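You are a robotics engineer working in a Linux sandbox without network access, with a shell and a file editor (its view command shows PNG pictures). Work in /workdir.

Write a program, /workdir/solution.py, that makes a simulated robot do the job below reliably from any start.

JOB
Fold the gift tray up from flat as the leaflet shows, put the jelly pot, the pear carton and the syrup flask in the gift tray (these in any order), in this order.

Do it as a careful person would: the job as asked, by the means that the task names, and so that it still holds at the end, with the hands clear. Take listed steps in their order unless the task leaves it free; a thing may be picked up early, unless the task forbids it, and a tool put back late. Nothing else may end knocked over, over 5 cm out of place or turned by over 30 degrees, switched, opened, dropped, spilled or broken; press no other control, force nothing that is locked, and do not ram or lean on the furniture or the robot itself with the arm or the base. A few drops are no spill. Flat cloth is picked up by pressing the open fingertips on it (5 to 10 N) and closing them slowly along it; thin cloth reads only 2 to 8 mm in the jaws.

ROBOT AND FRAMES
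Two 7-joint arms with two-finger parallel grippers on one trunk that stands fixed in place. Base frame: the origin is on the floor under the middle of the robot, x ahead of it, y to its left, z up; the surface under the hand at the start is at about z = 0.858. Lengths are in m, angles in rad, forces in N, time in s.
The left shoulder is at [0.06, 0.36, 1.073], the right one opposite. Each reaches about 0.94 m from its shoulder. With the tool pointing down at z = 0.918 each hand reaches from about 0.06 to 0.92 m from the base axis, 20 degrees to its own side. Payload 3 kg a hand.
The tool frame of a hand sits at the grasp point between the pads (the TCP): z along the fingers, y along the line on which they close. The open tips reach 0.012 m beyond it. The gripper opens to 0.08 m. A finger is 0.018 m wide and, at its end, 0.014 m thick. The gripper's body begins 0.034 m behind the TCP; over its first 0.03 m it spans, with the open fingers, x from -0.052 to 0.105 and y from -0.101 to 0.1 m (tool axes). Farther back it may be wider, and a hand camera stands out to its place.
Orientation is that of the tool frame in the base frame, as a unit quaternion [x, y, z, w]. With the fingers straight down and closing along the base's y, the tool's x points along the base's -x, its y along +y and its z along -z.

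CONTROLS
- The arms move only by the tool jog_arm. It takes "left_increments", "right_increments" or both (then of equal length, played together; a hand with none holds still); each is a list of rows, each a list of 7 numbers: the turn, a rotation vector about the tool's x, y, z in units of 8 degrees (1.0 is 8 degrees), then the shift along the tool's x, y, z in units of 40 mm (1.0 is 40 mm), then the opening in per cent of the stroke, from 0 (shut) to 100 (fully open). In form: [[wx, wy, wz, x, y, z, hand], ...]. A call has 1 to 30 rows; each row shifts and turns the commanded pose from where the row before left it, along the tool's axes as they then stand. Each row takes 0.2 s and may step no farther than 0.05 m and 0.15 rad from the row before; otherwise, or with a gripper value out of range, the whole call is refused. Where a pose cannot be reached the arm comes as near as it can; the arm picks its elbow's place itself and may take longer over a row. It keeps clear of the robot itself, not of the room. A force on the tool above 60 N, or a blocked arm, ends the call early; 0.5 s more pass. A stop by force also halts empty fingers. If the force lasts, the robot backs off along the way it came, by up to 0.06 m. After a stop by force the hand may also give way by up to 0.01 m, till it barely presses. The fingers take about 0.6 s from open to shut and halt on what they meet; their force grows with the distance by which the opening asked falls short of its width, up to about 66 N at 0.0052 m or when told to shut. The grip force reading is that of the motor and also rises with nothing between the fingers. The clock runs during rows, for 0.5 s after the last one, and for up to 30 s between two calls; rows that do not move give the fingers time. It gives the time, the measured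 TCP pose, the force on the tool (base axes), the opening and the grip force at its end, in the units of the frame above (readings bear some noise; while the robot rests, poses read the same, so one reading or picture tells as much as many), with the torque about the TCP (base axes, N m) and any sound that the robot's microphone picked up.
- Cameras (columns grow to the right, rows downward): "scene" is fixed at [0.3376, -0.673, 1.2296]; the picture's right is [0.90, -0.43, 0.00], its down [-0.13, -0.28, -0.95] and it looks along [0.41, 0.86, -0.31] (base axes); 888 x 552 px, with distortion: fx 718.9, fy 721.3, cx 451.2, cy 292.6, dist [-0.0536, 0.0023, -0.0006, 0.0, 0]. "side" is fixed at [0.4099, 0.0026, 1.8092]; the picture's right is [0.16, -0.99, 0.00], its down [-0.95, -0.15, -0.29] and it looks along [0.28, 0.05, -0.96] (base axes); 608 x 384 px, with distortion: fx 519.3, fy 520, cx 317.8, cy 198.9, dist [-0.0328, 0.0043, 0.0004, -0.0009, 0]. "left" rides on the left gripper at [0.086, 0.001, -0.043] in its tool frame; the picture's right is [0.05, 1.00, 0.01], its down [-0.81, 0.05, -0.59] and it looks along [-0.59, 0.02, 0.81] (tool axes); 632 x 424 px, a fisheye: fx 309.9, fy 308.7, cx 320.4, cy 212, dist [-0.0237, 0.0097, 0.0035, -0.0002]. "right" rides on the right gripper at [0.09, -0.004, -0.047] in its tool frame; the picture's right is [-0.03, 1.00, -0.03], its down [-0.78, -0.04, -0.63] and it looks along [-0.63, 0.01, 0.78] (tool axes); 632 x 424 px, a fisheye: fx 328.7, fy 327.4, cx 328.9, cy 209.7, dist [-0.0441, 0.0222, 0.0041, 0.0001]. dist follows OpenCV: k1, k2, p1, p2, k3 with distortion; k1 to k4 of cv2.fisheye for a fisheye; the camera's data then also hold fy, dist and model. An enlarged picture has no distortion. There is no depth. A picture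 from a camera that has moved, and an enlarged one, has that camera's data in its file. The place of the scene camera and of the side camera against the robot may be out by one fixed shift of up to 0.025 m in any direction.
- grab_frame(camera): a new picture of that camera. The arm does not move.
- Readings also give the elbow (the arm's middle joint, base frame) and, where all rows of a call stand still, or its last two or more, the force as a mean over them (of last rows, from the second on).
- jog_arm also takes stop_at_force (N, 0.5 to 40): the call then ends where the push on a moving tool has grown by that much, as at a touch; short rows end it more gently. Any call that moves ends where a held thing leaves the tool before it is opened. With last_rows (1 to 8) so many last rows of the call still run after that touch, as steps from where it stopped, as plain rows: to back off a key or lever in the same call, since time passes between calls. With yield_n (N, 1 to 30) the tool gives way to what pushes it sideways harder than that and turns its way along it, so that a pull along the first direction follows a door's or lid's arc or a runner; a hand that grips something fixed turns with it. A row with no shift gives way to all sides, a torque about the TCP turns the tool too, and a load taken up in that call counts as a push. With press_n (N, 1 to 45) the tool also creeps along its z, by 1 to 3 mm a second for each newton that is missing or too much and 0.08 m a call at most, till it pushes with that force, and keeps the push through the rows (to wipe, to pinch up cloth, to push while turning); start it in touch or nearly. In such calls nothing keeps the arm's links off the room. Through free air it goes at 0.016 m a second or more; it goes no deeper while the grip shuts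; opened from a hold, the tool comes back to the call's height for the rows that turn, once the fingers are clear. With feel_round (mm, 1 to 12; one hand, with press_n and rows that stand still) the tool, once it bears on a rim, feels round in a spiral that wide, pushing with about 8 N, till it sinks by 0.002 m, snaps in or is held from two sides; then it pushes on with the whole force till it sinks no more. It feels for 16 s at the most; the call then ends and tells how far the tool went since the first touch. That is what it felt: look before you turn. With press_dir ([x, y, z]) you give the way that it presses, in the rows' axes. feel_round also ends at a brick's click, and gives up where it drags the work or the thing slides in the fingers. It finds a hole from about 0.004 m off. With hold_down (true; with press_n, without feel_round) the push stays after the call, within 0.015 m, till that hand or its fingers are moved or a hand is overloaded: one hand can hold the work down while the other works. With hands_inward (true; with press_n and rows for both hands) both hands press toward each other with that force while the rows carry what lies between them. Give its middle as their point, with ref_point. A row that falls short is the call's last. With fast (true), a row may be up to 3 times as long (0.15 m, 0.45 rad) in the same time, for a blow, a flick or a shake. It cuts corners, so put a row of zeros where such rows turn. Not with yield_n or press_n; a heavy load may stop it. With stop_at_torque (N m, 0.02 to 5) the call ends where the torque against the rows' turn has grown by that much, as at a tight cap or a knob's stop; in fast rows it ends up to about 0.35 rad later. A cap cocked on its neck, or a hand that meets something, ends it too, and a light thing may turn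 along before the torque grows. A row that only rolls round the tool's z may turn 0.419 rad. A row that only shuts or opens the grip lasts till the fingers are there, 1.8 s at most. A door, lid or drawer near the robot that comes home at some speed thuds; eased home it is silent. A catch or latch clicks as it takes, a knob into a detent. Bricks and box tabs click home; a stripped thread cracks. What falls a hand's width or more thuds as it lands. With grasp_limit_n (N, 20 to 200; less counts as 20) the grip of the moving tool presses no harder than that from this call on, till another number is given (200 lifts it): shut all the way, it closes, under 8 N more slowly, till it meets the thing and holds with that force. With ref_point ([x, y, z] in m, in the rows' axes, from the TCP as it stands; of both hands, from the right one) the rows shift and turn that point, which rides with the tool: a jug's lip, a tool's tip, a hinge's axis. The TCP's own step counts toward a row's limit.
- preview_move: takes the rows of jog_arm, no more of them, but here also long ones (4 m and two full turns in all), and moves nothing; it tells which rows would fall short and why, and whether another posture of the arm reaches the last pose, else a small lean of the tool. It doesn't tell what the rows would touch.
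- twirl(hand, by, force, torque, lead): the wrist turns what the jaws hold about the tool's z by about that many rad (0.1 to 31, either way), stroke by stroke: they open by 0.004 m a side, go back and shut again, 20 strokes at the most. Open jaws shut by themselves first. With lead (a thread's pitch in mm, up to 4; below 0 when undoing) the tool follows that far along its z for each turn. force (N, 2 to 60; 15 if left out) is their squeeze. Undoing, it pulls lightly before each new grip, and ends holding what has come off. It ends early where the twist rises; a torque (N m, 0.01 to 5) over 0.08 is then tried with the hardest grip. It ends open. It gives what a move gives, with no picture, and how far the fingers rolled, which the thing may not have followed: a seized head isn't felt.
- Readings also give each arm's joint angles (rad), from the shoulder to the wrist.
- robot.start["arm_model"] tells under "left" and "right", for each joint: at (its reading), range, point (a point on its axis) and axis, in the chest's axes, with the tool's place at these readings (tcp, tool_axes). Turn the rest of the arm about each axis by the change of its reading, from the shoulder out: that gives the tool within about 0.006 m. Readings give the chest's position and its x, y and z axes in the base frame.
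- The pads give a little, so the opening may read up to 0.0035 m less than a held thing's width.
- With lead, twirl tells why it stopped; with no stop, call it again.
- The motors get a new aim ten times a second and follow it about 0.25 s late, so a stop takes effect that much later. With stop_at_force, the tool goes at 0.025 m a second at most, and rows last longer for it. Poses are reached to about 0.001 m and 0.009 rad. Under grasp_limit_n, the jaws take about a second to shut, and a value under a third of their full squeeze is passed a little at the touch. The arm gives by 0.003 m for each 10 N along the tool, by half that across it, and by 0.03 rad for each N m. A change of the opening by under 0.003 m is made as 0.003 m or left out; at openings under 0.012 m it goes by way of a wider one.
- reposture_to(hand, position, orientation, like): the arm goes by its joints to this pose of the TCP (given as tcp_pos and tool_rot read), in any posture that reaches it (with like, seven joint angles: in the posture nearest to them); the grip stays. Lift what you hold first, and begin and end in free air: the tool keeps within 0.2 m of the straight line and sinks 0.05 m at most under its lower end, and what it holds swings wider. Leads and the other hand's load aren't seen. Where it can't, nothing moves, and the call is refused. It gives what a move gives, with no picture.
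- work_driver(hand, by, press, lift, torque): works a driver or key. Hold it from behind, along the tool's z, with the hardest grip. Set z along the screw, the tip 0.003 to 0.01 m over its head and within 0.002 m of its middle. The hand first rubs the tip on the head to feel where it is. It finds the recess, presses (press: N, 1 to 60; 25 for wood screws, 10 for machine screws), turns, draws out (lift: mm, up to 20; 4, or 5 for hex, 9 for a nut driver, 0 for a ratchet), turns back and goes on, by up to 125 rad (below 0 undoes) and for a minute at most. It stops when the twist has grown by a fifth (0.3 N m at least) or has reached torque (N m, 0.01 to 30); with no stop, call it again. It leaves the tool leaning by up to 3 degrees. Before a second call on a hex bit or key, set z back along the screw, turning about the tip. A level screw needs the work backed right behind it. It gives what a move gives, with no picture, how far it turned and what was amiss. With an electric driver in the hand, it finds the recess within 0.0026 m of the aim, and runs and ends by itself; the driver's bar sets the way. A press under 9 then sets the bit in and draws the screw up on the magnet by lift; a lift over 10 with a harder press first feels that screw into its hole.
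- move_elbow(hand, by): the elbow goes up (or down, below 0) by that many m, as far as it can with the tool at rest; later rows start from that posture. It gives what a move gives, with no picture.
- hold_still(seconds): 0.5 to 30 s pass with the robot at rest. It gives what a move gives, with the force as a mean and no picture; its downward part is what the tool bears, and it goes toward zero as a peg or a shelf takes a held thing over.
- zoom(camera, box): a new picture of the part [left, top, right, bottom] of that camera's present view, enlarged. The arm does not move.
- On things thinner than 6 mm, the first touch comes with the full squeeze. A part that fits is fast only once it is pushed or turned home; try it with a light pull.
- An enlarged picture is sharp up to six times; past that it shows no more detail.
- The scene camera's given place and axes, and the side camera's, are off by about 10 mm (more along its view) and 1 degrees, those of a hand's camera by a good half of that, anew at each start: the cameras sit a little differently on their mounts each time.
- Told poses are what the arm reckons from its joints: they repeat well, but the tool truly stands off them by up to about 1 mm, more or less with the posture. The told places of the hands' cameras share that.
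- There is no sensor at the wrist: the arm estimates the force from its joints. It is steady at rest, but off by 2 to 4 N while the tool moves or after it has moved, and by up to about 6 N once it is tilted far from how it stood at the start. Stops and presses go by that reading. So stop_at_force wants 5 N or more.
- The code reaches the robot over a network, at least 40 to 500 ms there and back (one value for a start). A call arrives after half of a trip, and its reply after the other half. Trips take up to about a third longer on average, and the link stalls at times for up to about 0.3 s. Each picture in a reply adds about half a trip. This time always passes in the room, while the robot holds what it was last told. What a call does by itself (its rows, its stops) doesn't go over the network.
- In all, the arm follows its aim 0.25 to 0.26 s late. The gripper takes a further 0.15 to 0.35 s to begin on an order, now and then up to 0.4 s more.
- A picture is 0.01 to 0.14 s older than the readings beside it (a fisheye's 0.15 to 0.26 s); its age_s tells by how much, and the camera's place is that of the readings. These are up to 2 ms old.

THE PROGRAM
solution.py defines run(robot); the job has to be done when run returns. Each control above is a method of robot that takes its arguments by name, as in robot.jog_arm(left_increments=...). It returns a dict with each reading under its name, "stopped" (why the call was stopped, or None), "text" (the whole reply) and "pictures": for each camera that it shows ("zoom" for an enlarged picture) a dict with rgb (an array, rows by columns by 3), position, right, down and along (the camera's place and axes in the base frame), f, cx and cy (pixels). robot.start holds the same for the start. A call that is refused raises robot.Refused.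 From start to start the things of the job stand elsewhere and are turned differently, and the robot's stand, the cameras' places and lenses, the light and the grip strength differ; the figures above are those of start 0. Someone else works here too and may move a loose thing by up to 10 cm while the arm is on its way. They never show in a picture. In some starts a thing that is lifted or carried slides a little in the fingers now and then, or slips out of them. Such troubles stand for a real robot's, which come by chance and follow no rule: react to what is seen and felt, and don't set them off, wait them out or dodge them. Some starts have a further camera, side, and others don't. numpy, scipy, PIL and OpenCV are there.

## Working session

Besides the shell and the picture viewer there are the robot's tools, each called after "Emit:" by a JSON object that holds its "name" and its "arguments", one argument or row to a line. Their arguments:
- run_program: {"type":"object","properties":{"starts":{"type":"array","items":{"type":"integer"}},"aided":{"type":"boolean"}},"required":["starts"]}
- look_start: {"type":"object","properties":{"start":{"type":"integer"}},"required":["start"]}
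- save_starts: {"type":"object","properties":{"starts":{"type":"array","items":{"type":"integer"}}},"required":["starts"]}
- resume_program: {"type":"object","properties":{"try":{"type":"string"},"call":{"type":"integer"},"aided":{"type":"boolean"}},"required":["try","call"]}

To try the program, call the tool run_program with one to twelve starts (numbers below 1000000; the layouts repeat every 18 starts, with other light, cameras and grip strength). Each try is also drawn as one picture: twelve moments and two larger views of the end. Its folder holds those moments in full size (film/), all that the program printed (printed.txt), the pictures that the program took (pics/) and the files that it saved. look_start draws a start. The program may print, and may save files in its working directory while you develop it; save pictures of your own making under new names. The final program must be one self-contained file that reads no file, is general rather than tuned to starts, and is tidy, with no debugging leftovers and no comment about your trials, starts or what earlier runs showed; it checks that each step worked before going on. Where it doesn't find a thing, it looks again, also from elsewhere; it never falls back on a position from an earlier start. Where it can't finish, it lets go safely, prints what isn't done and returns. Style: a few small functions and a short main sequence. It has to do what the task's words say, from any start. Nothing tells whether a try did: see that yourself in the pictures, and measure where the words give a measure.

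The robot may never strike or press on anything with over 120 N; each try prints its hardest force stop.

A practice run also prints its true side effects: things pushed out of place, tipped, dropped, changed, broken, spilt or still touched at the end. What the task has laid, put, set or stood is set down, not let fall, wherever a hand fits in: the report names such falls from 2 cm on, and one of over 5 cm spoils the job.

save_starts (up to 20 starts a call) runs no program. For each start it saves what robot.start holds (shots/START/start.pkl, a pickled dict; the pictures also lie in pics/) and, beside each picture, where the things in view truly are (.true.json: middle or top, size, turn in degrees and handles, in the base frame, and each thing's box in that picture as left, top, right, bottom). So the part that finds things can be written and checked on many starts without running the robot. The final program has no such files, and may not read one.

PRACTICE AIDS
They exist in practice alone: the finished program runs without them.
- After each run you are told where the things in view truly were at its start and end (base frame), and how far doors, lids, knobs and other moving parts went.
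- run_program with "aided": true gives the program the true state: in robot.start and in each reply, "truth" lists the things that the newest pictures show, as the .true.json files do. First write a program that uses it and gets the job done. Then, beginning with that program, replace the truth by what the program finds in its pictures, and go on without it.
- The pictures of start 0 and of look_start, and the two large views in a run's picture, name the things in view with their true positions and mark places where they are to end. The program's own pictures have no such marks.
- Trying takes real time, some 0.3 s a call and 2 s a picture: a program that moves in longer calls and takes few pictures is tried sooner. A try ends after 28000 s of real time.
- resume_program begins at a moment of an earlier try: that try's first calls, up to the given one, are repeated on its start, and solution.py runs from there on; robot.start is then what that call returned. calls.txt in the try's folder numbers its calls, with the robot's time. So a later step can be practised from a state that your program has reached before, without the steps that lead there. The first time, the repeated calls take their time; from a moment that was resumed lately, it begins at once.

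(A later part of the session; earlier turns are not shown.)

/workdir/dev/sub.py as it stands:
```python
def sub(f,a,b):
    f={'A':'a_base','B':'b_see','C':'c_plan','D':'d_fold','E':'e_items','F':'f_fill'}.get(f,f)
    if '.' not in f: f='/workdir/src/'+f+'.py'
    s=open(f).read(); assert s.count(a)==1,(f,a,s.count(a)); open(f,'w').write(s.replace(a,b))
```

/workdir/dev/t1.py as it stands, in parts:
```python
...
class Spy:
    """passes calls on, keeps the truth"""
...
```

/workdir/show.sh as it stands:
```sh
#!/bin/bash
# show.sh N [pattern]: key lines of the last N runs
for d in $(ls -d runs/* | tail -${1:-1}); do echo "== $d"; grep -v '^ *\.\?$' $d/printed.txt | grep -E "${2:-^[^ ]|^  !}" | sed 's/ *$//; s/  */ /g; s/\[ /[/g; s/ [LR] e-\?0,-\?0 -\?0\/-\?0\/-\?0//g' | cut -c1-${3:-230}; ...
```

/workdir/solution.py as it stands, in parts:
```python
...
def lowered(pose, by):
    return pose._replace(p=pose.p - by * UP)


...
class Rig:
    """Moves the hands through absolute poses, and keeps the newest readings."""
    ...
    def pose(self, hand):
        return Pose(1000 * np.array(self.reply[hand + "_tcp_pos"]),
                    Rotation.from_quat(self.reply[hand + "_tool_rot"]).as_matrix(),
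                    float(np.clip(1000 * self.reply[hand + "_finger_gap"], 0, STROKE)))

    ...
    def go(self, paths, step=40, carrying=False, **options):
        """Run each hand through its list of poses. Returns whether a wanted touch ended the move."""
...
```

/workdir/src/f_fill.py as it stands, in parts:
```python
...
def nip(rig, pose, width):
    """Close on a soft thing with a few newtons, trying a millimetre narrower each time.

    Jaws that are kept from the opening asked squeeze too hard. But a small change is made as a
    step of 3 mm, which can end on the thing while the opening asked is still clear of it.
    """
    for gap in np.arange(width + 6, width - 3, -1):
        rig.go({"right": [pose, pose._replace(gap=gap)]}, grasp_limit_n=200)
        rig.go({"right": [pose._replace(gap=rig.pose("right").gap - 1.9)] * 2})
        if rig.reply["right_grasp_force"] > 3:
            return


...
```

Emit:
{"name": "resume_program", "arguments": {
  "try": "097_start0",
  "call": 174,
  "aided": true
}}

```text
start 0: the program ran to its end; ended at 612 s after 88 calls; force stops 0; side effects: gt pears is still touched; picture: runs/108_start0/film.png
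truly, at the start (base frame, m): gift tray middle [0.638, 0.159, 0.859], turned -42.0 degrees; jelly pot middle [0.517, -0.149, 0.901], turned -99.0 degrees; gift tray inside top [0.641, 0.162, 0.861], turned -42.0 degrees; pear carton middle [0.591, -0.2, 0.915], turned 162.0 degrees; syrup flask middle [0.667, -0.227, 0.931], turned -177.0 degrees; gift tray left back ear middle [0.596, 0.319, 0.859], turned to 0.0 degrees (shut 90.0, open 0.0); gift tray left inner wall middle [0.497, 0.288, 0.859], turned to 0.0 degrees (shut 90.0, open 0.0); gift tray left wall top middle [0.517, 0.27, 0.859], turned to 0.0 degrees (shut 90.0, open 0.0); gift tray left outer wall middle [0.537, 0.252, 0.859], turned to 0.0 degrees (shut 90.0, open 0.0); gift tray right board middle [0.598, -0.188, 0.864], turned -113.0 degrees; hazelnut cup middle [0.559, -0.398, 0.896], turned -132.0 degrees; gift tray left front ear middle [0.475, 0.187, 0.859], turned to 0.0 degrees (shut 90.0, open 0.0); juice glass middle [0.688, 0.466, 0.901], turned 84.0 degrees; gift tray back wall middle [0.7, 0.226, 0.859], turned to 0.0 degrees (shut 90.0, open 0.0); gift tray front wall middle [0.577, 0.092, 0.859], turned to 0.0 degrees (shut 90.0, open 0.0); juice glass middle [0.699, 0.566, 0.901], turned 84.0 degrees
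truly, at the end (base frame, m): gift tray middle [0.512, 0.18, 0.859], turned -89.0 degrees; jelly pot middle [0.517, -0.148, 0.901], turned -99.0 degrees; gift tray inside top [0.516, 0.18, 0.861], turned -89.0 degrees; pear carton middle [0.592, -0.199, 0.915], turned 162.0 degrees; syrup flask middle [0.667, -0.227, 0.931], turned -177.0 degrees; gift tray right board middle [0.598, -0.188, 0.864], turned -113.0 degrees; hazelnut cup middle [0.559, -0.398, 0.896], turned -132.0 degrees; juice glass middle [0.688, 0.466, 0.901], turned 84.0 degrees; gift tray right back ear middle [0.552, 0.07, 0.883], turned to 89.6 degrees (shut 90.0, open 0.0); gift tray right wall top middle [0.514, 0.07, 0.908], turned to 86.2 degrees (shut 90.0, open 0.0); gift tray right outer wall middle [0.514, 0.066, 0.884], turned to 89.4 degrees (shut 90.0, open 0.0); juice glass middle [0.699, 0.566, 0.901], turned 84.0 degrees; gift tray left wall top middle [0.51, 0.29, 0.908], turned to 86.2 degrees (shut 90.0, open 0.0); gift tray right inner wall middle [0.514, 0.073, 0.884], turned to 92.9 degrees (shut 90.0, open 0.0); gift tray right front ear middle [0.477, 0.069, 0.883], turned to 89.6 degrees (shut 90.0, open 0.0); oat cup middle [0.568, -0.503, 0.896], turned -111.0 degrees
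truly, parts that move: gift tray left back ear turns from 90 (shut) to 0 (open) degrees: 0 at the start, -74.6 to 156.1 on the way, 89.6 at the end; gift tray left inner wall turns from 90 (shut) to 0 (open) degrees: 0 at the start, 0 to 128.4 on the way, 93 at the end; gift tray left wall top turns from 90 (shut) to 0 (open) degrees: 0 at the start, 0 to 89.1 on the way, 86.2 at the end; gift tray left outer wall turns from 90 (shut) to 0 (open) degrees: 0 at the start, -0.1 to 90.5 on the way, 89.4 at the end; gift tray left front ear turns from 90 (shut) to 0 (open) degrees: 0 at the start, -78.9 to 155.9 on the way, 89.6 at the end; gift tray back wall turns from 90 (shut) to 0 (open) degrees: 0 at the start, -0.1 to 159.7 on the way, 89.2 at the end; gift tray front wall turns from 90 (shut) to 0 (open) degrees: 0 at the start, -0.1 to 161.4 on the way, 89.2 at the end; gift tray right front ear turns from 90 (shut) to 0 (open) degrees: 0 at the start, -78.9 to 156.3 on the way, 89.6 at the end
                                                                                                                                                                                                                                                                                                                                                                                                                                                                                                                                                                                                                                                                                                                                                                                                                                                                                                                                                                                                                                                                                                                                                                                                                                                                                                                                                                                                                                        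                                                                                                                                                                                                                                                                                                                                                                                                                                                                                                                                                                                                                                                                                                                                                                                                                                                                                                                                                                                                                                                                                                                                                          .
```

```bash
cd /workdir && ./show.sh 1 '.'
```

```text
== runs/108_start0
start 69.1/0.0
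N 46.0>46.1/0.1(1.8) 44.2>43.2/0.1(1.8) 45.0>45.0/0.0(2.1) 43.1>42.8/3.6(1.3) 43.1>42.8/3.7(1.7)
N 46.1>46.8/0.1(2.2) 44.9>46.8/0.0(1.3) 45.1>44.6/0.0(2.1) 42.7>42.5/5.7(1.9) 42.7>42.5/5.1(1.7)
N 46.3>46.4/0.1(2.1) 44.5>43.6/0.0(1.3) 45.3>45.4/0.0(2.1) 43.5>42.8/2.5(1.8) 44.3>43.9/0.0(2.1) 42.0>42.5/9.6(1.9) 42.0>42.5/8.9(1.7)
N 46.4>46.4/0.0(2.1) 44.5>46.4/0.2(1.3) 45.4>45.4/0.0(2.1) 43.5>45.4/0.0(1.3) 44.4>44.3/0.1(2.2) 42.4>42.5/7.6(1.8) 42.4>42.5/7.3(1.6)
N 46.5>46.4/0.1(2.3) 44.5>43.6/0.0(1.8) 45.5>45.4/0.0(2.2) 43.5>42.8/3.5(1.8) 43.5>42.8/2.6(1.8)
N 46.6>46.8/0.0(2.1) 44.9>43.9/0.0(1.3) 45.6>45.7/0.1(2.1) 43.8>42.8/1.1(1.8) 44.6>45.0/0.0(2.1) 43.1>42.5/4.2(1.8) 43.1>42.5/4.1(1.7)
N 45.8>45.7/0.1(2.1) 43.8>42.8/1.6(1.3) 44.8>45.0/0.0(2.1) 43.1>45.0/0.0(1.3) 43.8>43.9/0.0(2.1) 42.0>42.5/9.0(1.4) 42.0>42.5/9.3(1.7)
N 46.9>47.2/0.0(2.5) 45.3>44.3/0.1(1.8) 45.9>46.4/0.0(2.4) 44.5>46.4/0.1(1.3) 44.9>45.0/0.0(1.9) 43.1>42.8/4.3(1.3) 43.1>42.8/4.2(1.7)
N 46.0>45.7/0.0(2.1) 43.8>42.8/1.8(1.8) 45.0>45.0/0.0(2.2) 43.1>45.0/0.0(1.3) 44.0>43.9/0.0(2.1) 42.0>42.5/9.4(1.9) 42.0>42.5/9.4(1.6)
N 46.2>46.4/0.1(2.0) 44.5>46.4/0.1(1.4) 45.2>45.4/0.0(2.1) 43.5>45.4/0.1(1.3) 44.2>44.3/0.1(2.3) 42.4>42.5/7.8(1.3) 42.4>42.5/7.7(1.7)
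N 46.3>46.4/0.1(2.1) 44.5>43.6/0.1(1.3) 45.3>45.4/0.0(2.1) 43.5>42.8/2.9(1.3) 44.3>44.6/0.0(1.9) 42.7>42.5/4.5(1.8) 42.7>42.5/5.0(1.7)
N 46.4>46.4/0.0(2.2) 44.5>43.6/0.0(1.8) 45.4>45.4/0.0(2.1) 43.5>42.8/1.7(1.8) 44.4>44.6/0.1(1.9) 42.7>42.5/4.7(1.8) 42.7>42.5/4.8(1.7)
```

```bash
cd /workdir && cat > dev/t6.py <<'E'
def run(robot):
    spy=Spy(robot); rig=Rig(spy); pose=rig.pose('right')
    def st(): return '%.1f/%.1f'%(rig.pose('right').gap,rig.reply['right_grasp_force'])
    def ask(*gs,**k):
        rig.go({'right':[pose._replace(gap=g) for g in gs]},**k); return '%.1f>'%gs[-1]+st()+'CRACK'*('crack' in rig.reply['text'])
    def z():
        spy.grab_frame(camera='right'); return 1000*spy.T['pear carton']['centre'][2]
    def lift():
        g=rig.aim['right'].gap; z0=z()
        rig.go({'right':[lowered(pose,-h)._replace(gap=g) for h in (5,15,15,15,15)]}); a=z()-z0
        rig.go({'right':[lowered(pose,-h)._replace(gap=g) for h in (8,3,0)]})
        return 'lift %.0f %s'%(a,st())
    try:
        z(); print(spy.T['pear carton']); gap=1000*spy.T['pear carton']['size'][1]+4.3
        for i in range(7):
            a=ask(pose.gap,gap+2,grasp_limit_n=200); b=ask(*[rig.pose('right').gap-2.2]*2); gap=rig.pose('right').gap
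            print('N',a,b,lift() if rig.reply['right_grasp_force']>.5 else '')
        for i in range(3):
            print('T',ask(*[rig.pose('right').gap-2.2]*2),lift(),ask(*[rig.aim['right'].gap]*25))
            a=ask(pose.gap,rig.pose('right').gap+2,grasp_limit_n=200); b=ask(*[rig.pose('right').gap-2.2]*2); print('N',a,b)
        for i in range(3):
            a=ask(pose.gap,rig.pose('right').gap+3,grasp_limit_n=200); b=ask(*[rig.pose('right').gap-2.2]*2); print('L',a,b,lift())
    except Trouble as e: print('TROUBLE',e)
    finally: print(' '*3000+'.')
E
cat src/*.py dev/t1.py dev/t6.py > solution.py
```

```text
(no output)
```

Emit:
{"name": "resume_program", "arguments": {
  "try": "097_start0",
  "call": 174,
  "aided": true
}}

```text
start 0: the program ran to its end; ended at 579 s after 78 calls; force stops 0; side effects: gt pears broken; gt pears is still touched; picture: runs/109_start0/film.png
truly, at the start (base frame, m): gift tray middle [0.638, 0.159, 0.859], turned -42.0 degrees; jelly pot middle [0.517, -0.149, 0.901], turned -99.0 degrees; gift tray inside top [0.641, 0.162, 0.861], turned -42.0 degrees; pear carton middle [0.591, -0.2, 0.915], turned 162.0 degrees; syrup flask middle [0.667, -0.227, 0.931], turned -177.0 degrees; gift tray left back ear middle [0.596, 0.319, 0.859], turned to 0.0 degrees (shut 90.0, open 0.0); gift tray left inner wall middle [0.497, 0.288, 0.859], turned to 0.0 degrees (shut 90.0, open 0.0); gift tray left wall top middle [0.517, 0.27, 0.859], turned to 0.0 degrees (shut 90.0, open 0.0); gift tray left outer wall middle [0.537, 0.252, 0.859], turned to 0.0 degrees (shut 90.0, open 0.0); gift tray right board middle [0.598, -0.188, 0.864], turned -113.0 degrees; hazelnut cup middle [0.559, -0.398,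 0.896], turned -132.0 degrees; gift tray left front ear middle [0.475, 0.187, 0.859], turned to 0.0 degrees (shut 90.0, open 0.0); juice glass middle [0.688, 0.466, 0.901], turned 84.0 degrees; gift tray back wall middle [0.7, 0.226, 0.859], turned to 0.0 degrees (shut 90.0, open 0.0); gift tray front wall middle [0.577, 0.092, 0.859], turned to 0.0 degrees (shut 90.0, open 0.0); juice glass middle [0.699, 0.566, 0.901], turned 84.0 degrees
truly, at the end (base frame, m): gift tray middle [0.512, 0.18, 0.859], turned -89.0 degrees; jelly pot middle [0.517, -0.149, 0.901], turned -99.0 degrees; gift tray inside top [0.516, 0.18, 0.861], turned -89.0 degrees; pear carton middle [0.591, -0.199, 0.915], turned 162.0 degrees; syrup flask middle [0.667, -0.227, 0.931], turned -177.0 degrees; gift tray right board middle [0.598, -0.188, 0.864], turned -113.0 degrees; hazelnut cup middle [0.559, -0.398, 0.896], turned -132.0 degrees; juice glass middle [0.688, 0.466, 0.901], turned 84.0 degrees; gift tray right wall top middle [0.514, 0.07, 0.908], turned to 86.2 degrees (shut 90.0, open 0.0); gift tray right outer wall middle [0.514, 0.066, 0.884], turned to 89.4 degrees (shut 90.0, open 0.0); juice glass middle [0.699, 0.566, 0.901], turned 84.0 degrees; gift tray right inner wall middle [0.514, 0.073, 0.884], turned to 92.9 degrees (shut 90.0, open 0.0); gift tray left wall top middle [0.51, 0.29, 0.908], turned to 86.2 degrees (shut 90.0, open 0.0); oat cup middle [0.568, -0.503, 0.896], turned -111.0 degrees; gift tray left outer wall middle [0.51, 0.293, 0.884], turned to 89.4 degrees (shut 90.0, open 0.0); gift tray left inner wall middle [0.51, 0.286, 0.884], turned to 93.0 degrees (shut 90.0, open 0.0)
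truly, parts that move: gift tray left back ear turns from 90 (shut) to 0 (open) degrees: 0 at the start, 0 to 0 on the way, 0 at the end; gift tray left inner wall turns from 90 (shut) to 0 (open) degrees: 0 at the start, 0 to 93 on the way, 93 at the end; gift tray left wall top turns from 90 (shut) to 0 (open) degrees: 0 at the start, 0 to 86.2 on the way, 86.2 at the end; gift tray left outer wall turns from 90 (shut) to 0 (open) degrees: 0 at the start, 0 to 89.4 on the way, 89.4 at the end; gift tray left front ear turns from 90 (shut) to 0 (open) degrees: 0 at the start, 0 to 0 on the way, 0 at the end; gift tray back wall turns from 90 (shut) to 0 (open) degrees: 0 at the start, 0 to 0 on the way, 0 at the end; gift tray front wall turns from 90 (shut) to 0 (open) degrees: 0 at the start, 0 to 0 on the way, 0 at the end; gift tray right wall top turns from 90 (shut) to 0 (open) degrees: 86.2 at the start, 86.2 to 86.2 on the way, 86.2 at the end
                                                                                                                                                                                                                                                                                                                                                                                                                                                                                                                                                                                                                                                                                                                                                                                                                                                                                                                                                                                                                                                                                                                                                                                                                                                                                                                                                                                                                                                                                        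                                                                                                                                                                                                                                                                                                                                                                                                                                                                                                                                                                                                                                                                                                                                                                                                                                                                                                                                                                                                                                                                                                          .
```

Emit:
{"name": "resume_program", "arguments": {
  "try": "099_start2",
  "call": 266,
  "aided": true
}}

```text
start 2: the program ran to its end; ended at 593 s after 73 calls; force stops 0; side effects: gt pears is still touched; picture: runs/110_start2/film.png
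truly, at the start (base frame, m): gift tray middle [0.557, 0.203, 0.857], turned 92.0 degrees; jelly pot middle [0.495, -0.166, 0.898], turned 3.0 degrees; gift tray inside top [0.553, 0.203, 0.858], turned 92.0 degrees; pear carton middle [0.581, -0.178, 0.91], turned -6.0 degrees; syrup flask middle [0.669, -0.157, 0.932], turned 120.0 degrees; hazelnut cup middle [0.581, -0.334, 0.893], turned -138.0 degrees; gift tray right board middle [0.575, -0.169, 0.861], turned -91.0 degrees; muesli bowl middle [0.787, -0.409, 0.883], turned 51.0 degrees; oat cup middle [0.555, -0.445, 0.893], turned -84.0 degrees; gift tray right back ear middle [0.464, 0.339, 0.857], turned to 0.0 degrees (shut 90.0, open 0.0); gift tray back wall middle [0.467, 0.2, 0.857], turned to 0.0 degrees (shut 90.0, open 0.0); gift tray leaflet middle [0.876, -0.017, 0.988], turned -98.0 degrees; gift tray right outer wall middle [0.553, 0.34, 0.857], turned to 0.0 degrees (shut 90.0, open 0.0); gift tray left inner wall middle [0.563, 0.011, 0.857], turned to 0.0 degrees (shut 90.0, open 0.0); gift tray right wall top middle [0.552, 0.368, 0.857], turned to 0.0 degrees (shut 90.0, open 0.0); gift tray right inner wall middle [0.551, 0.395, 0.857], turned to 0.0 degrees (shut 90.0, open 0.0)
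truly, at the end (base frame, m): gift tray middle [0.503, 0.18, 0.857], turned 90.0 degrees; jelly pot middle [0.495, -0.166, 0.898], turned 3.0 degrees; gift tray inside top [0.499, 0.18, 0.858], turned 90.0 degrees; pear carton middle [0.581, -0.178, 0.91], turned -7.0 degrees; syrup flask middle [0.669, -0.157, 0.932], turned 120.0 degrees; gift tray right board middle [0.575, -0.169, 0.861], turned -91.0 degrees; hazelnut cup middle [0.581, -0.334, 0.893], turned -138.0 degrees; juice glass middle [0.571, 0.515, 0.898], turned 88.0 degrees; juice glass middle [0.575, 0.615, 0.898], turned 88.0 degrees; gift tray left wall top middle [0.504, 0.07, 0.905], turned to 87.8 degrees (shut 90.0, open 0.0); gift tray left outer wall middle [0.504, 0.066, 0.881], turned to 89.4 degrees (shut 90.0, open 0.0); oat cup middle [0.555, -0.445, 0.893], turned -84.0 degrees; gift tray left inner wall middle [0.504, 0.073, 0.881], turned to 91.3 degrees (shut 90.0, open 0.0); orange half middle [0.687, 0.516, 0.887], turned 88.0 degrees; gift tray right wall top middle [0.503, 0.29, 0.905], turned to 88.3 degrees (shut 90.0, open 0.0); orange half middle [0.69, 0.601, 0.887], turned 88.0 degrees
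truly, parts that move: gift tray right back ear turns from 90 (shut) to 0 (open) degrees: 0 at the start, 0 to 0 on the way, 0 at the end; gift tray back wall turns from 90 (shut) to 0 (open) degrees: 0 at the start, 0 to 0 on the way, 0 at the end; gift tray right outer wall turns from 90 (shut) to 0 (open) degrees: 0 at the start, 0 to 0 on the way, 0 at the end; gift tray left inner wall turns from 90 (shut) to 0 (open) degrees: 0 at the start, 0 to 91.3 on the way, 91.3 at the end; gift tray right wall top turns from 90 (shut) to 0 (open) degrees: 0 at the start, 0 to 88.3 on the way, 88.3 at the end; gift tray right inner wall turns from 90 (shut) to 0 (open) degrees: 0 at the start, 0 to 0 on the way, 0 at the end; gift tray left wall top turns from 90 (shut) to 0 (open) degrees: 87.8 at the start, 87.8 to 87.8 on the way, 87.8 at the end; gift tray left outer wall turns from 90 (shut) to 0 (open) degrees: 89.4 at the start, 89.4 to 89.4 on the way, 89.4 at the end
                                                                                                                                                                                                                                                                                                                                                                                                                                                                                                                                                                                                                                                                                                                                                                                                                                                                                                                                                                                                                                                                                                                                                                                                                                                                                                                                                                                                                                                                     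                                                                                                                                                                                                                                                                                                                                                                                                                                                                                                                                                                                                                                                                                                                                                                                                                                                                                                                                                                                                                                                                                                                             .
```

```bash
cd /workdir && ./show.sh 2 '.'
```

```text
== runs/109_start0
{'name': 'pear carton', 'centre': [0.591, -0.2, 0.915], 'size': [0.06, 0.043, 0.091], 'yaw': 162.0, 'tilt': 0, 'foot_top_z': [0.87, 0.96]}
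N 49.3>49.0/0.0 46.8>46.1/0.1
N 48.1>47.9/0.0 45.7>45.0/0.7 lift 0 45.0/0.8
N 47.0>47.2/0.1 45.0>43.9/0.2
N 45.9>46.1/0.0 43.9>42.8/0.7 lift 8 43.2/1.8
N 44.8>45.0/0.1 42.8>42.8/3.5 lift 14 42.8/4.0
N 44.8>44.6/0.0 42.4>42.5/5.3 lift 14 42.5/5.7
N 44.5>44.6/0.1 42.4>42.5/6.1 lift 14 42.5/6.1
 . 36 heard: crack | stopped in row 2 (right hand): the held thing left the tool; the commanded pose is now the measured one
T 40.3>40.3/0.0 lift 0 40.3/0.1 40.3>40.3/0.1
N 42.3>42.5/0.0 40.3>39.2/0.0
T 37.0>36.4/0.0 lift 0 36.4/0.1 37.0>36.4/0.1
N 38.4>38.2/0.0 36.0>35.3/0.3
T 33.1>34.2/12.0 lift 14 34.2/11.4 33.1>34.2/12.0
N 36.2>36.0/0.0 33.8>34.2/8.0
L 37.2>37.1/0.1 34.9>34.6/2.1 lift 15 34.6/1.9
L 37.6>37.4/0.0 35.2>34.6/1.0 lift 9 34.9/2.0
L 37.9>37.8/0.1 35.6>34.9/0.3 lift 0 34.9/0.3
== runs/110_start2
{'name': 'pear carton', 'centre': [0.581, -0.178, 0.91], 'size': [0.052, 0.037, 0.085], 'yaw': -6.0, 'tilt': 0, 'foot_top_z': [0.867, 0.952]}
N 43.3>42.9/0.1 40.7>39.9/0.2
N 41.9>42.0/0.1 39.8>39.0/0.0
N 41.0>41.1/0.0 38.9>38.1/0.3
N 40.1>39.9/0.1 37.7>37.5/1.1 lift 14 37.5/1.4
N 39.5>39.3/0.2 37.1>37.2/2.9 lift 14 37.2/3.6
N 39.2>39.3/0.1 37.1>37.2/3.1 lift 14 37.2/2.8
N 39.2>39.3/0.0 37.1>37.2/3.1 lift 14 37.2/4.0
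T 35.0>36.9/9.5 lift 14 36.9/10.1 35.0>36.9/9.3
N 38.9>39.0/0.2 36.8>37.2/3.8
T 35.0>36.9/9.3 lift 14 36.9/9.7 35.0>36.9/9.7
N 38.9>39.0/0.0 36.8>37.2/4.3
T 35.0>36.9/9.8 lift 15 36.9/9.5 35.0>36.9/9.3
N 38.9>39.0/0.1 36.8>37.2/3.6
L 40.2>40.2/0.0 38.0>37.2/0.2 lift 0 37.2/0.7
L 40.2>40.2/0.1 38.0>37.2/0.0 lift 0 37.2/0.4
L 40.2>40.2/0.1 38.0>37.2/0.0 lift 0 37.2/0.1
```

```bash
cd /workdir && python3 - <<'E'
exec(open('/workdir/dev/sub.py').read())
sub('F','''    for gap in np.arange(width + 6, width - 3, -1):
        rig.go({"right": [pose, pose._replace(gap=gap)]}, grasp_limit_n=200)
        rig.go({"right": [pose._replace(gap=rig.pose("right").gap - 1.9)] * 2})
        if rig.reply["right_grasp_force"] > 3:
            return
''','''    gap = width + 4
    for _ in range(10):
        rig.go({"right": [pose, pose._replace(gap=gap + 2)]}, grasp_limit_n=200)
        rig.go({"right": [pose._replace(gap=max(rig.pose("right").gap - 2.2, 0))] * 2})
        gap = rig.pose("right").gap
        if rig.reply["right_grasp_force"] > 3.5:
            return
''')
E
grep -n "gap = width + 4" src/f_fill.py; cat src/*.py dev/t1.py dev/t5.py > solution.py
```

```text
94:    gap = width + 4
```

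Emit:
{"name": "run_program", "arguments": {
  "starts": [9,11,12,13,14,15,16],
  "aided": true
}}

```text
start 9: the program ran to its end; ended at 710 s after 379 calls; force stops 0; side effects: none; picture: runs/111_start9/film.png
truly, at the start (base frame, m): gift tray middle [0.541, 0.284, 0.863], turned -134.0 degrees; jelly pot middle [0.532, -0.036, 0.903], turned -59.0 degrees; gift tray inside top [0.544, 0.281, 0.865], turned -134.0 degrees; pear carton middle [0.611, -0.022, 0.915], turned 34.0 degrees; syrup flask middle [0.713, 0.005, 0.942], turned 120.0 degrees; gift tray front wall middle [0.475, 0.346, 0.863], turned to 0.0 degrees (shut 90.0, open 0.0); gift tray right front ear middle [0.38, 0.245, 0.863], turned to 0.0 degrees (shut 90.0, open 0.0); gift tray right outer wall middle [0.446, 0.184, 0.863], turned to 0.0 degrees (shut 90.0, open 0.0); gift tray right wall top middle [0.427, 0.165, 0.863], turned to 0.0 degrees (shut 90.0, open 0.0); gift tray right inner wall middle [0.408, 0.145, 0.863], turned to 0.0 degrees (shut 90.0, open 0.0); gift tray back wall middle [0.606, 0.221, 0.863], turned to 0.0 degrees (shut 90.0, open 0.0); gift tray right back ear middle [0.509, 0.121, 0.863], turned to 0.0 degrees (shut 90.0, open 0.0); gift tray left front ear middle [0.573, 0.446, 0.863], turned to 0.0 degrees (shut 90.0, open 0.0); hazelnut cup middle [0.548, -0.21, 0.899], turned -136.0 degrees; gift tray left outer wall middle [0.636, 0.383, 0.863], turned to 0.0 degrees (shut 90.0, open 0.0); gift tray left wall top middle [0.655, 0.403, 0.863], turned to 0.0 degrees (shut 90.0, open 0.0)
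truly, at the end (base frame, m): gift tray middle [0.485, 0.183, 0.863], turned -102.0 degrees; jelly pot middle [0.472, 0.119, 0.895], turned -11.0 degrees; gift tray inside top [0.489, 0.183, 0.865], turned -102.0 degrees; pear carton middle [0.517, 0.235, 0.906], turned 78.0 degrees; syrup flask middle [0.461, 0.181, 0.934], turned 123.0 degrees; gift tray left wall top middle [0.508, 0.291, 0.911], turned to 89.0 degrees (shut 90.0, open 0.0); gift tray left inner wall middle [0.507, 0.288, 0.888], turned to 90.1 degrees (shut 90.0, open 0.0); gift tray left outer wall middle [0.508, 0.295, 0.887], turned to 89.4 degrees (shut 90.0, open 0.0); gift tray left front ear middle [0.471, 0.299, 0.886], turned to 89.6 degrees (shut 90.0, open 0.0); gift tray left back ear middle [0.544, 0.284, 0.886], turned to 89.6 degrees (shut 90.0, open 0.0); gift tray front wall middle [0.42, 0.197, 0.887], turned to 89.4 degrees (shut 90.0, open 0.0); gift tray back wall middle [0.55, 0.17, 0.887], turned to 89.4 degrees (shut 90.0, open 0.0); gift tray right board middle [0.621, -0.014, 0.867], turned -81.0 degrees; gift tray right wall top middle [0.462, 0.076, 0.911], turned to 87.3 degrees (shut 90.0, open 0.0); gift tray right back ear middle [0.499, 0.068, 0.886], turned to 89.6 degrees (shut 90.0, open 0.0); gift tray right inner wall middle [0.463, 0.079, 0.888], turned to 91.8 degrees (shut 90.0, open 0.0)
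truly, parts that move: gift tray front wall turns from 90 (shut) to 0 (open) degrees: 0 at the start, -0.1 to 161.5 on the way, 89.4 at the end; gift tray right front ear turns from 90 (shut) to 0 (open) degrees: 0 at the start, -78.9 to 156.5 on the way, 89.6 at the end; gift tray right outer wall turns from 90 (shut) to 0 (open) degrees: 0 at the start, -0.1 to 90.7 on the way, 89.4 at the end; gift tray right wall top turns from 90 (shut) to 0 (open) degrees: 0 at the start, 0 to 88.5 on the way, 87.3 at the end; gift tray right inner wall turns from 90 (shut) to 0 (open) degrees: 0 at the start, 0 to 138.6 on the way, 91.8 at the end; gift tray back wall turns from 90 (shut) to 0 (open) degrees: 0 at the start, -0.1 to 158.9 on the way, 89.4 at the end; gift tray right back ear turns from 90 (shut) to 0 (open) degrees: 0 at the start, -65.9 to 154 on the way, 89.6 at the end; gift tray left front ear turns from 90 (shut) to 0 (open) degrees: 0 at the start, -78.9 to 155.8 on the way, 89.6 at the end
                                                                                                                                                                                                                                                                                                                                                                                                                                                                                                                                                                                                                                                                                                                                                                                                                                                                                                                                                                                                                                                                                                                                                                                                                                                                                                                                                                                                                                    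                                                                                                                                                                                                                                                                                                                                                                                                                                                                                                                                                                                                                                                                                                                                                                                                                                                                                                                                                                                                                                                                                                                                                              .

start 11: the program ran to its end; ended at 788 s after 390 calls; force stops 0; side effects: none; picture: runs/111_start11/film.png
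truly, at the start (base frame, m): gift tray middle [0.665, 0.236, 0.857], turned -107.0 degrees; jelly pot middle [0.622, -0.131, 0.898], turned -50.0 degrees; gift tray inside top [0.669, 0.235, 0.858], turned -107.0 degrees; pear carton middle [0.719, -0.117, 0.911], turned -85.0 degrees; syrup flask middle [0.811, -0.078, 0.927], turned 36.0 degrees; gift tray left front ear middle [0.621, 0.395, 0.857], turned to 0.0 degrees (shut 90.0, open 0.0); gift tray front wall middle [0.578, 0.263, 0.857], turned to 0.0 degrees (shut 90.0, open 0.0); hazelnut cup middle [0.702, -0.277, 0.893], turned -120.0 degrees; juice glass middle [0.548, 0.56, 0.898], turned 102.0 degrees; gift tray left outer wall middle [0.705, 0.367, 0.857], turned to 0.0 degrees (shut 90.0, open 0.0); gift tray left wall top middle [0.714, 0.393, 0.857], turned to 0.0 degrees (shut 90.0, open 0.0); gift tray left inner wall middle [0.722, 0.419, 0.857], turned to 0.0 degrees (shut 90.0, open 0.0); oat cup middle [0.724, -0.394, 0.893], turned -112.0 degrees; gift tray right board middle [0.722, -0.11, 0.861], turned -74.0 degrees; orange half middle [0.66, 0.588, 0.887], turned 102.0 degrees; gift tray right front ear middle [0.538, 0.129, 0.857], turned to 0.0 degrees (shut 90.0, open 0.0)
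truly, at the end (base frame, m): gift tray middle [0.535, 0.18, 0.856], turned -88.0 degrees; jelly pot middle [0.533, 0.242, 0.889], turned 28.0 degrees; gift tray inside top [0.539, 0.18, 0.858], turned -88.0 degrees; pear carton middle [0.56, 0.116, 0.903], turned 3.0 degrees; syrup flask middle [0.513, 0.179, 0.918], turned 111.0 degrees; gift tray left wall top middle [0.531, 0.29, 0.905], turned to 90.0 degrees (shut 90.0, open 0.0); gift tray left inner wall middle [0.531, 0.286, 0.881], turned to 89.2 degrees (shut 90.0, open 0.0); gift tray left outer wall middle [0.53, 0.293, 0.881], turned to 89.4 degrees (shut 90.0, open 0.0); gift tray left back ear middle [0.568, 0.291, 0.88], turned to 89.6 degrees (shut 90.0, open 0.0); gift tray left front ear middle [0.493, 0.288, 0.88], turned to 89.6 degrees (shut 90.0, open 0.0); gift tray back wall middle [0.602, 0.183, 0.881], turned to 89.4 degrees (shut 90.0, open 0.0); gift tray front wall middle [0.468, 0.177, 0.881], turned to 89.4 degrees (shut 90.0, open 0.0); gift tray right board middle [0.722, -0.11, 0.861], turned -74.0 degrees; gift tray right wall top middle [0.54, 0.07, 0.905], turned to 89.2 degrees (shut 90.0, open 0.0); gift tray right inner wall middle [0.539, 0.074, 0.881], turned to 90.0 degrees (shut 90.0, open 0.0); gift tray right outer wall middle [0.54, 0.066, 0.881], turned to 89.4 degrees (shut 90.0, open 0.0)
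truly, parts that move: gift tray left front ear turns from 90 (shut) to 0 (open) degrees: 0 at the start, -78.9 to 159.9 on the way, 89.6 at the end; gift tray front wall turns from 90 (shut) to 0 (open) degrees: 0 at the start, -0.1 to 161.4 on the way, 89.4 at the end; gift tray left outer wall turns from 90 (shut) to 0 (open) degrees: 0 at the start, -0.1 to 90.6 on the way, 89.4 at the end; gift tray left wall top turns from 90 (shut) to 0 (open) degrees: 0 at the start, 0 to 91.5 on the way, 90 at the end; gift tray left inner wall turns from 90 (shut) to 0 (open) degrees: 0 at the start, 0 to 131.7 on the way, 89.2 at the end; gift tray right front ear turns from 90 (shut) to 0 (open) degrees: 0 at the start, -78.9 to 159.7 on the way, 89.6 at the end; gift tray right inner wall turns from 90 (shut) to 0 (open) degrees: 0 at the start, 0 to 134.7 on the way, 90 at the end; gift tray right wall top turns from 90 (shut) to 0 (open) degrees: 0 at the start, 0 to 90.6 on the way, 89.2 at the end
                                                                                                                                                                                                                                                                                                                                                                                                                                                                                                                                                                                                                                                                                                                                                                                                                                                                                                                                                                                                                                                                                                                                                                                                                                                                                                                                                                                                                                          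                                                                                                                                                                                                                                                                                                                                                                                                                                                                                                                                                                                                                                                                                                                                                                                                                                                                                                                                                                                                                                                                                                                                                        .

start 12: the program ran to its end; ended at 112 s after 53 calls; force stops 0; side effects: none; picture: runs/111_start12/film.png
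truly, at the start (base frame, m): gift tray middle [0.663, 0.2, 0.868], turned 40.0 degrees; jelly pot middle [0.574, -0.048, 0.911], turned -36.0 degrees; gift tray inside top [0.66, 0.203, 0.87], turned 40.0 degrees; pear carton middle [0.656, -0.084, 0.918], turned -5.0 degrees; syrup flask middle [0.737, -0.108, 0.948], turned 45.0 degrees; hazelnut cup middle [0.58, -0.246, 0.904], turned -116.0 degrees; gift tray back wall middle [0.604, 0.269, 0.868], turned to 0.0 degrees (shut 90.0, open 0.0); oat cup middle [0.542, -0.37, 0.904], turned -95.0 degrees; gift tray right back ear middle [0.711, 0.358, 0.868], turned to 0.0 degrees (shut 90.0, open 0.0); gift tray right board middle [0.662, -0.08, 0.872], turned -107.0 degrees; gift tray left back ear middle [0.499, 0.177, 0.868], turned to 0.0 degrees (shut 90.0, open 0.0); gift tray right outer wall middle [0.767, 0.289, 0.868], turned to 0.0 degrees (shut 90.0, open 0.0); gift tray right wall top middle [0.788, 0.307, 0.868], turned to 0.0 degrees (shut 90.0, open 0.0); gift tray left front ear middle [0.615, 0.041, 0.868], turned to 0.0 degrees (shut 90.0, open 0.0); gift tray left inner wall middle [0.517, 0.075, 0.868], turned to 0.0 degrees (shut 90.0, open 0.0); gift tray right inner wall middle [0.809, 0.324, 0.868], turned to 0.0 degrees (shut 90.0, open 0.0)
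truly, at the end (base frame, m): gift tray middle [0.663, 0.2, 0.868], turned 40.0 degrees; jelly pot middle [0.574, -0.048, 0.911], turned -36.0 degrees; gift tray inside top [0.66, 0.203, 0.87], turned 40.0 degrees; pear carton middle [0.656, -0.084, 0.918], turned -5.0 degrees; syrup flask middle [0.737, -0.108, 0.948], turned 45.0 degrees; gift tray left front ear middle [0.615, 0.041, 0.868], turned to 0.0 degrees (shut 90.0, open 0.0); gift tray right back ear middle [0.711, 0.358, 0.868], turned to 0.0 degrees (shut 90.0, open 0.0); gift tray right outer wall middle [0.767, 0.289, 0.868], turned to 0.0 degrees (shut 90.0, open 0.0); gift tray left outer wall middle [0.558, 0.111, 0.868], turned to 0.0 degrees (shut 90.0, open 0.0); gift tray right wall top middle [0.788, 0.307, 0.868], turned to 0.0 degrees (shut 90.0, open 0.0); gift tray left wall top middle [0.537, 0.093, 0.868], turned to 0.0 degrees (shut 90.0, open 0.0); gift tray right inner wall middle [0.809, 0.324, 0.868], turned to 0.0 degrees (shut 90.0, open 0.0); gift tray left inner wall middle [0.517, 0.075, 0.868], turned to 0.0 degrees (shut 90.0, open 0.0); gift tray right board middle [0.662, -0.081, 0.872], turned -107.0 degrees; gift tray front wall middle [0.722, 0.131, 0.868], turned to 0.0 degrees (shut 90.0, open 0.0); gift tray back wall middle [0.604, 0.269, 0.868], turned to 0.0 degrees (shut 90.0, open 0.0)
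truly, parts that move: gift tray back wall turns from 90 (shut) to 0 (open) degrees: 0 at the start, 0 to 0 on the way, 0 at the end; gift tray right back ear turns from 90 (shut) to 0 (open) degrees: 0 at the start, 0 to 0 on the way, 0 at the end; gift tray left back ear turns from 90 (shut) to 0 (open) degrees: 0 at the start, 0 to 0 on the way, 0 at the end; gift tray right outer wall turns from 90 (shut) to 0 (open) degrees: 0 at the start, 0 to 0 on the way, 0 at the end; gift tray right wall top turns from 90 (shut) to 0 (open) degrees: 0 at the start, 0 to 0 on the way, 0 at the end; gift tray left front ear turns from 90 (shut) to 0 (open) degrees: 0 at the start, 0 to 0 on the way, 0 at the end; gift tray left inner wall turns from 90 (shut) to 0 (open) degrees: 0 at the start, 0 to 0 on the way, 0 at the end; gift tray right inner wall turns from 90 (shut) to 0 (open) degrees: 0 at the start, 0 to 0 on the way, 0 at the end
                                                                                                                                                                                                                                                                                                                                                                                                                                                                                                                                                                                                                                                                                                                                                                                                                                                                                                                                                                                                                                                                                                                                                                                                                                                                                                                                                                                                                                                                                                          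                                                                                                                                                                                                                                                                                                                                                                                                                                                                                                                                                                                                                                                                                                                                                                                                                                                                                                                                                                                                                                                                                        .

start 13: the program ran to its end; ended at 692 s after 365 calls; force stops 0; side effects: none; picture: runs/111_start13/film.png
truly, at the start (base frame, m): gift tray middle [0.593, 0.121, 0.871], turned -51.0 degrees; jelly pot middle [0.574, -0.211, 0.911], turned -133.0 degrees; gift tray inside top [0.596, 0.124, 0.873], turned -51.0 degrees; pear carton middle [0.671, -0.219, 0.924], turned -27.0 degrees; syrup flask middle [0.774, -0.24, 0.95], turned 139.0 degrees; gift tray left back ear middle [0.575, 0.286, 0.871], turned to 0.0 degrees (shut 90.0, open 0.0); gift tray right board middle [0.677, -0.225, 0.875], turned -101.0 degrees; gift tray left outer wall middle [0.507, 0.228, 0.871], turned to 0.0 degrees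 (shut 90.0, open 0.0); gift tray left wall top middle [0.49, 0.249, 0.871], turned to 0.0 degrees (shut 90.0, open 0.0); gift tray left inner wall middle [0.473, 0.27, 0.871], turned to 0.0 degrees (shut 90.0, open 0.0); hazelnut cup middle [0.694, -0.389, 0.907], turned -94.0 degrees; gift tray back wall middle [0.664, 0.178, 0.871], turned to 0.0 degrees (shut 90.0, open 0.0); juice glass middle [0.582, 0.474, 0.912], turned 93.0 degrees; gift tray left front ear middle [0.436, 0.173, 0.871], turned to 0.0 degrees (shut 90.0, open 0.0); gift tray right front ear middle [0.611, -0.043, 0.871], turned to 0.0 degrees (shut 90.0, open 0.0); gift tray front wall middle [0.523, 0.064, 0.871], turned to 0.0 degrees (shut 90.0, open 0.0)
truly, at the end (base frame, m): gift tray middle [0.504, 0.149, 0.871], turned -88.0 degrees; jelly pot middle [0.506, 0.082, 0.902], turned -56.0 degrees; gift tray inside top [0.508, 0.15, 0.873], turned -88.0 degrees; pear carton middle [0.502, 0.205, 0.915], turned 92.0 degrees; syrup flask middle [0.482, 0.142, 0.941], turned 170.0 degrees; gift tray left wall top middle [0.5, 0.26, 0.919], turned to 89.1 degrees (shut 90.0, open 0.0); gift tray left inner wall middle [0.5, 0.256, 0.896], turned to 90.1 degrees (shut 90.0, open 0.0); gift tray left outer wall middle [0.5, 0.263, 0.895], turned to 89.4 degrees (shut 90.0, open 0.0); gift tray left back ear middle [0.538, 0.261, 0.894], turned to 89.6 degrees (shut 90.0, open 0.0); gift tray left front ear middle [0.463, 0.258, 0.894], turned to 89.6 degrees (shut 90.0, open 0.0); gift tray back wall middle [0.571, 0.152, 0.895], turned to 89.4 degrees (shut 90.0, open 0.0); gift tray front wall middle [0.437, 0.147, 0.895], turned to 89.4 degrees (shut 90.0, open 0.0); gift tray right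 board middle [0.677, -0.225, 0.875], turned -101.0 degrees; gift tray right wall top middle [0.508, 0.039, 0.919], turned to 89.3 degrees (shut 90.0, open 0.0); gift tray right inner wall middle [0.508, 0.043, 0.896], turned to 89.9 degrees (shut 90.0, open 0.0); gift tray right outer wall middle [0.508, 0.036, 0.895], turned to 89.4 degrees (shut 90.0, open 0.0)
truly, parts that move: gift tray left back ear turns from 90 (shut) to 0 (open) degrees: 0 at the start, -72.1 to 154.2 on the way, 89.6 at the end; gift tray left outer wall turns from 90 (shut) to 0 (open) degrees: 0 at the start, -0.1 to 90.6 on the way, 89.4 at the end; gift tray left wall top turns from 90 (shut) to 0 (open) degrees: 0 at the start, 0 to 90.6 on the way, 89.1 at the end; gift tray left inner wall turns from 90 (shut) to 0 (open) degrees: 0 at the start, 0 to 123.8 on the way, 90.1 at the end; gift tray back wall turns from 90 (shut) to 0 (open) degrees: 0 at the start, -0.1 to 158.9 on the way, 89.4 at the end; gift tray left front ear turns from 90 (shut) to 0 (open) degrees: 0 at the start, -78.9 to 156 on the way, 89.6 at the end; gift tray right front ear turns from 90 (shut) to 0 (open) degrees: 0 at the start, -78.9 to 157.2 on the way, 89.6 at the end; gift tray front wall turns from 90 (shut) to 0 (open) degrees: 0 at the start, -0.1 to 161.6 on the way, 89.4 at the end
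                                                                                                                                                                                                                                                                                                                                                                                                                                                                                                                                                                                                                                                                                                                                                                                                                                                                                                                                                                                                                                                                                                                                                                                                                                                                                                                                                                                                                                                                                                                                                                                                                                                                                                                                                                                                                                                                                                                                                                                                                                                                                                                                                                                                                                                                                                                                                                                                                                                                                                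                                                                                                  .

start 14: the program ran to its end; ended at 719 s after 343 calls; force stops 0; side effects: none; picture: runs/111_start14/film.png
truly, at the start (base frame, m): gift tray middle [0.599, 0.205, 0.852], turned -104.0 degrees; jelly pot middle [0.511, -0.099, 0.894], turned -3.0 degrees; gift tray inside top [0.602, 0.204, 0.853], turned -104.0 degrees; pear carton middle [0.62, -0.101, 0.902], turned 147.0 degrees; syrup flask middle [0.712, -0.095, 0.932], turned 70.0 degrees; gift tray right board middle [0.619, -0.09, 0.856], turned -87.0 degrees; hazelnut cup middle [0.648, -0.243, 0.888], turned -95.0 degrees; gift tray right inner wall middle [0.553, 0.018, 0.852], turned to 0.0 degrees (shut 90.0, open 0.0); gift tray right wall top middle [0.559, 0.045, 0.852], turned to 0.0 degrees (shut 90.0, open 0.0); gift tray right outer wall middle [0.566, 0.071, 0.852], turned to 0.0 degrees (shut 90.0, open 0.0); gift tray right back ear middle [0.652, 0.048, 0.852], turned to 0.0 degrees (shut 90.0, open 0.0); gift tray right front ear middle [0.478, 0.091, 0.852], turned to 0.0 degrees (shut 90.0, open 0.0); gift tray left front ear middle [0.545, 0.361, 0.852], turned to 0.0 degrees (shut 90.0, open 0.0); gift tray left outer wall middle [0.632, 0.338, 0.852], turned to 0.0 degrees (shut 90.0, open 0.0); gift tray left wall top middle [0.638, 0.365, 0.852], turned to 0.0 degrees (shut 90.0, open 0.0); gift tray left inner wall middle [0.645, 0.391, 0.852], turned to 0.0 degrees (shut 90.0, open 0.0)
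truly, at the end (base frame, m): gift tray middle [0.505, 0.181, 0.851], turned -92.0 degrees; jelly pot middle [0.507, 0.245, 0.885], turned 71.0 degrees; gift tray inside top [0.509, 0.181, 0.853], turned -92.0 degrees; pear carton middle [0.503, 0.124, 0.893], turned -93.0 degrees; syrup flask middle [0.483, 0.187, 0.922], turned 98.0 degrees; gift tray left wall top middle [0.509, 0.292, 0.9], turned to 87.8 degrees (shut 90.0, open 0.0); gift tray left inner wall middle [0.509, 0.288, 0.876], turned to 91.3 degrees (shut 90.0, open 0.0); gift tray left outer wall middle [0.509, 0.295, 0.876], turned to 89.4 degrees (shut 90.0, open 0.0); gift tray left back ear middle [0.547, 0.29, 0.875], turned to 89.6 degrees (shut 90.0, open 0.0); gift tray left front ear middle [0.472, 0.293, 0.875], turned to 89.6 degrees (shut 90.0, open 0.0); gift tray back wall middle [0.572, 0.179, 0.876], turned to 89.4 degrees (shut 90.0, open 0.0); gift tray front wall middle [0.439, 0.184, 0.876], turned to 89.4 degrees (shut 90.0, open 0.0); gift tray right board middle [0.619, -0.09, 0.856], turned -87.0 degrees; gift tray right wall top middle [0.501, 0.071, 0.9], turned to 87.9 degrees (shut 90.0, open 0.0); gift tray right back ear middle [0.539, 0.07, 0.875], turned to 89.6 degrees (shut 90.0, open 0.0); gift tray right inner wall middle [0.502, 0.075, 0.876], turned to 91.2 degrees (shut 90.0, open 0.0)
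truly, parts that move: gift tray right inner wall turns from 90 (shut) to 0 (open) degrees: 0 at the start, 0 to 136.1 on the way, 91.2 at the end; gift tray right wall top turns from 90 (shut) to 0 (open) degrees: 0 at the start, 0 to 89 on the way, 87.9 at the end; gift tray right outer wall turns from 90 (shut) to 0 (open) degrees: 0 at the start, -0.1 to 90.7 on the way, 89.4 at the end; gift tray right back ear turns from 90 (shut) to 0 (open) degrees: 0 at the start, -66.6 to 153.4 on the way, 89.6 at the end; gift tray right front ear turns from 90 (shut) to 0 (open) degrees: 0 at the start, -78.9 to 157.6 on the way, 89.6 at the end; gift tray left front ear turns from 90 (shut) to 0 (open) degrees: 0 at the start, -78.9 to 157.5 on the way, 89.6 at the end; gift tray left outer wall turns from 90 (shut) to 0 (open) degrees: 0 at the start, -0.1 to 90.6 on the way, 89.4 at the end; gift tray left wall top turns from 90 (shut) to 0 (open) degrees: 0 at the start, 0 to 90.4 on the way, 87.8 at the end
                                                                                                                                                                                                                                                                                                                                                                                                                                                                                                                                                                                                                                                                                                                                                                                                                                                                                                                                                                                                                                                                                                                                                                                                                                                                                                                                                                                                                                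                                                                                                                                                                                                                                                                                                                                                                                                                                                                                                                                                                                                                                                                                                                                                                                                                                                                                                                                                                                                                                                                                                                                                                  .

start 15: the program ran to its end; ended at 628 s after 331 calls; force stops 0; side effects: none; picture: runs/111_start15/film.png
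truly, at the start (base frame, m): gift tray middle [0.578, 0.204, 0.854], turned 82.0 degrees; jelly pot middle [0.602, -0.123, 0.899], turned 89.0 degrees; gift tray inside top [0.574, 0.204, 0.856], turned 82.0 degrees; pear carton middle [0.681, -0.107, 0.907], turned -122.0 degrees; syrup flask middle [0.765, -0.1, 0.934], turned 2.0 degrees; gift tray right board middle [0.684, -0.111, 0.859], turned -81.0 degrees; hazelnut cup middle [0.644, -0.278, 0.89], turned -141.0 degrees; gift tray back wall middle [0.488, 0.217, 0.854], turned to 0.0 degrees (shut 90.0, open 0.0); gift tray right back ear middle [0.51, 0.354, 0.854], turned to 0.0 degrees (shut 90.0, open 0.0); gift tray left inner wall middle [0.551, 0.014, 0.854], turned to 0.0 degrees (shut 90.0, open 0.0); gift tray left wall top middle [0.554, 0.041, 0.854], turned to 0.0 degrees (shut 90.0, open 0.0); gift tray left front ear middle [0.646, 0.053, 0.854], turned to 0.0 degrees (shut 90.0, open 0.0); gift tray right outer wall middle [0.598, 0.34, 0.854], turned to 0.0 degrees (shut 90.0, open 0.0); gift tray left outer wall middle [0.558, 0.068, 0.854], turned to 0.0 degrees (shut 90.0, open 0.0); gift tray right wall top middle [0.602, 0.367, 0.854], turned to 0.0 degrees (shut 90.0, open 0.0); gift tray right inner wall middle [0.606, 0.393, 0.854], turned to 0.0 degrees (shut 90.0, open 0.0)
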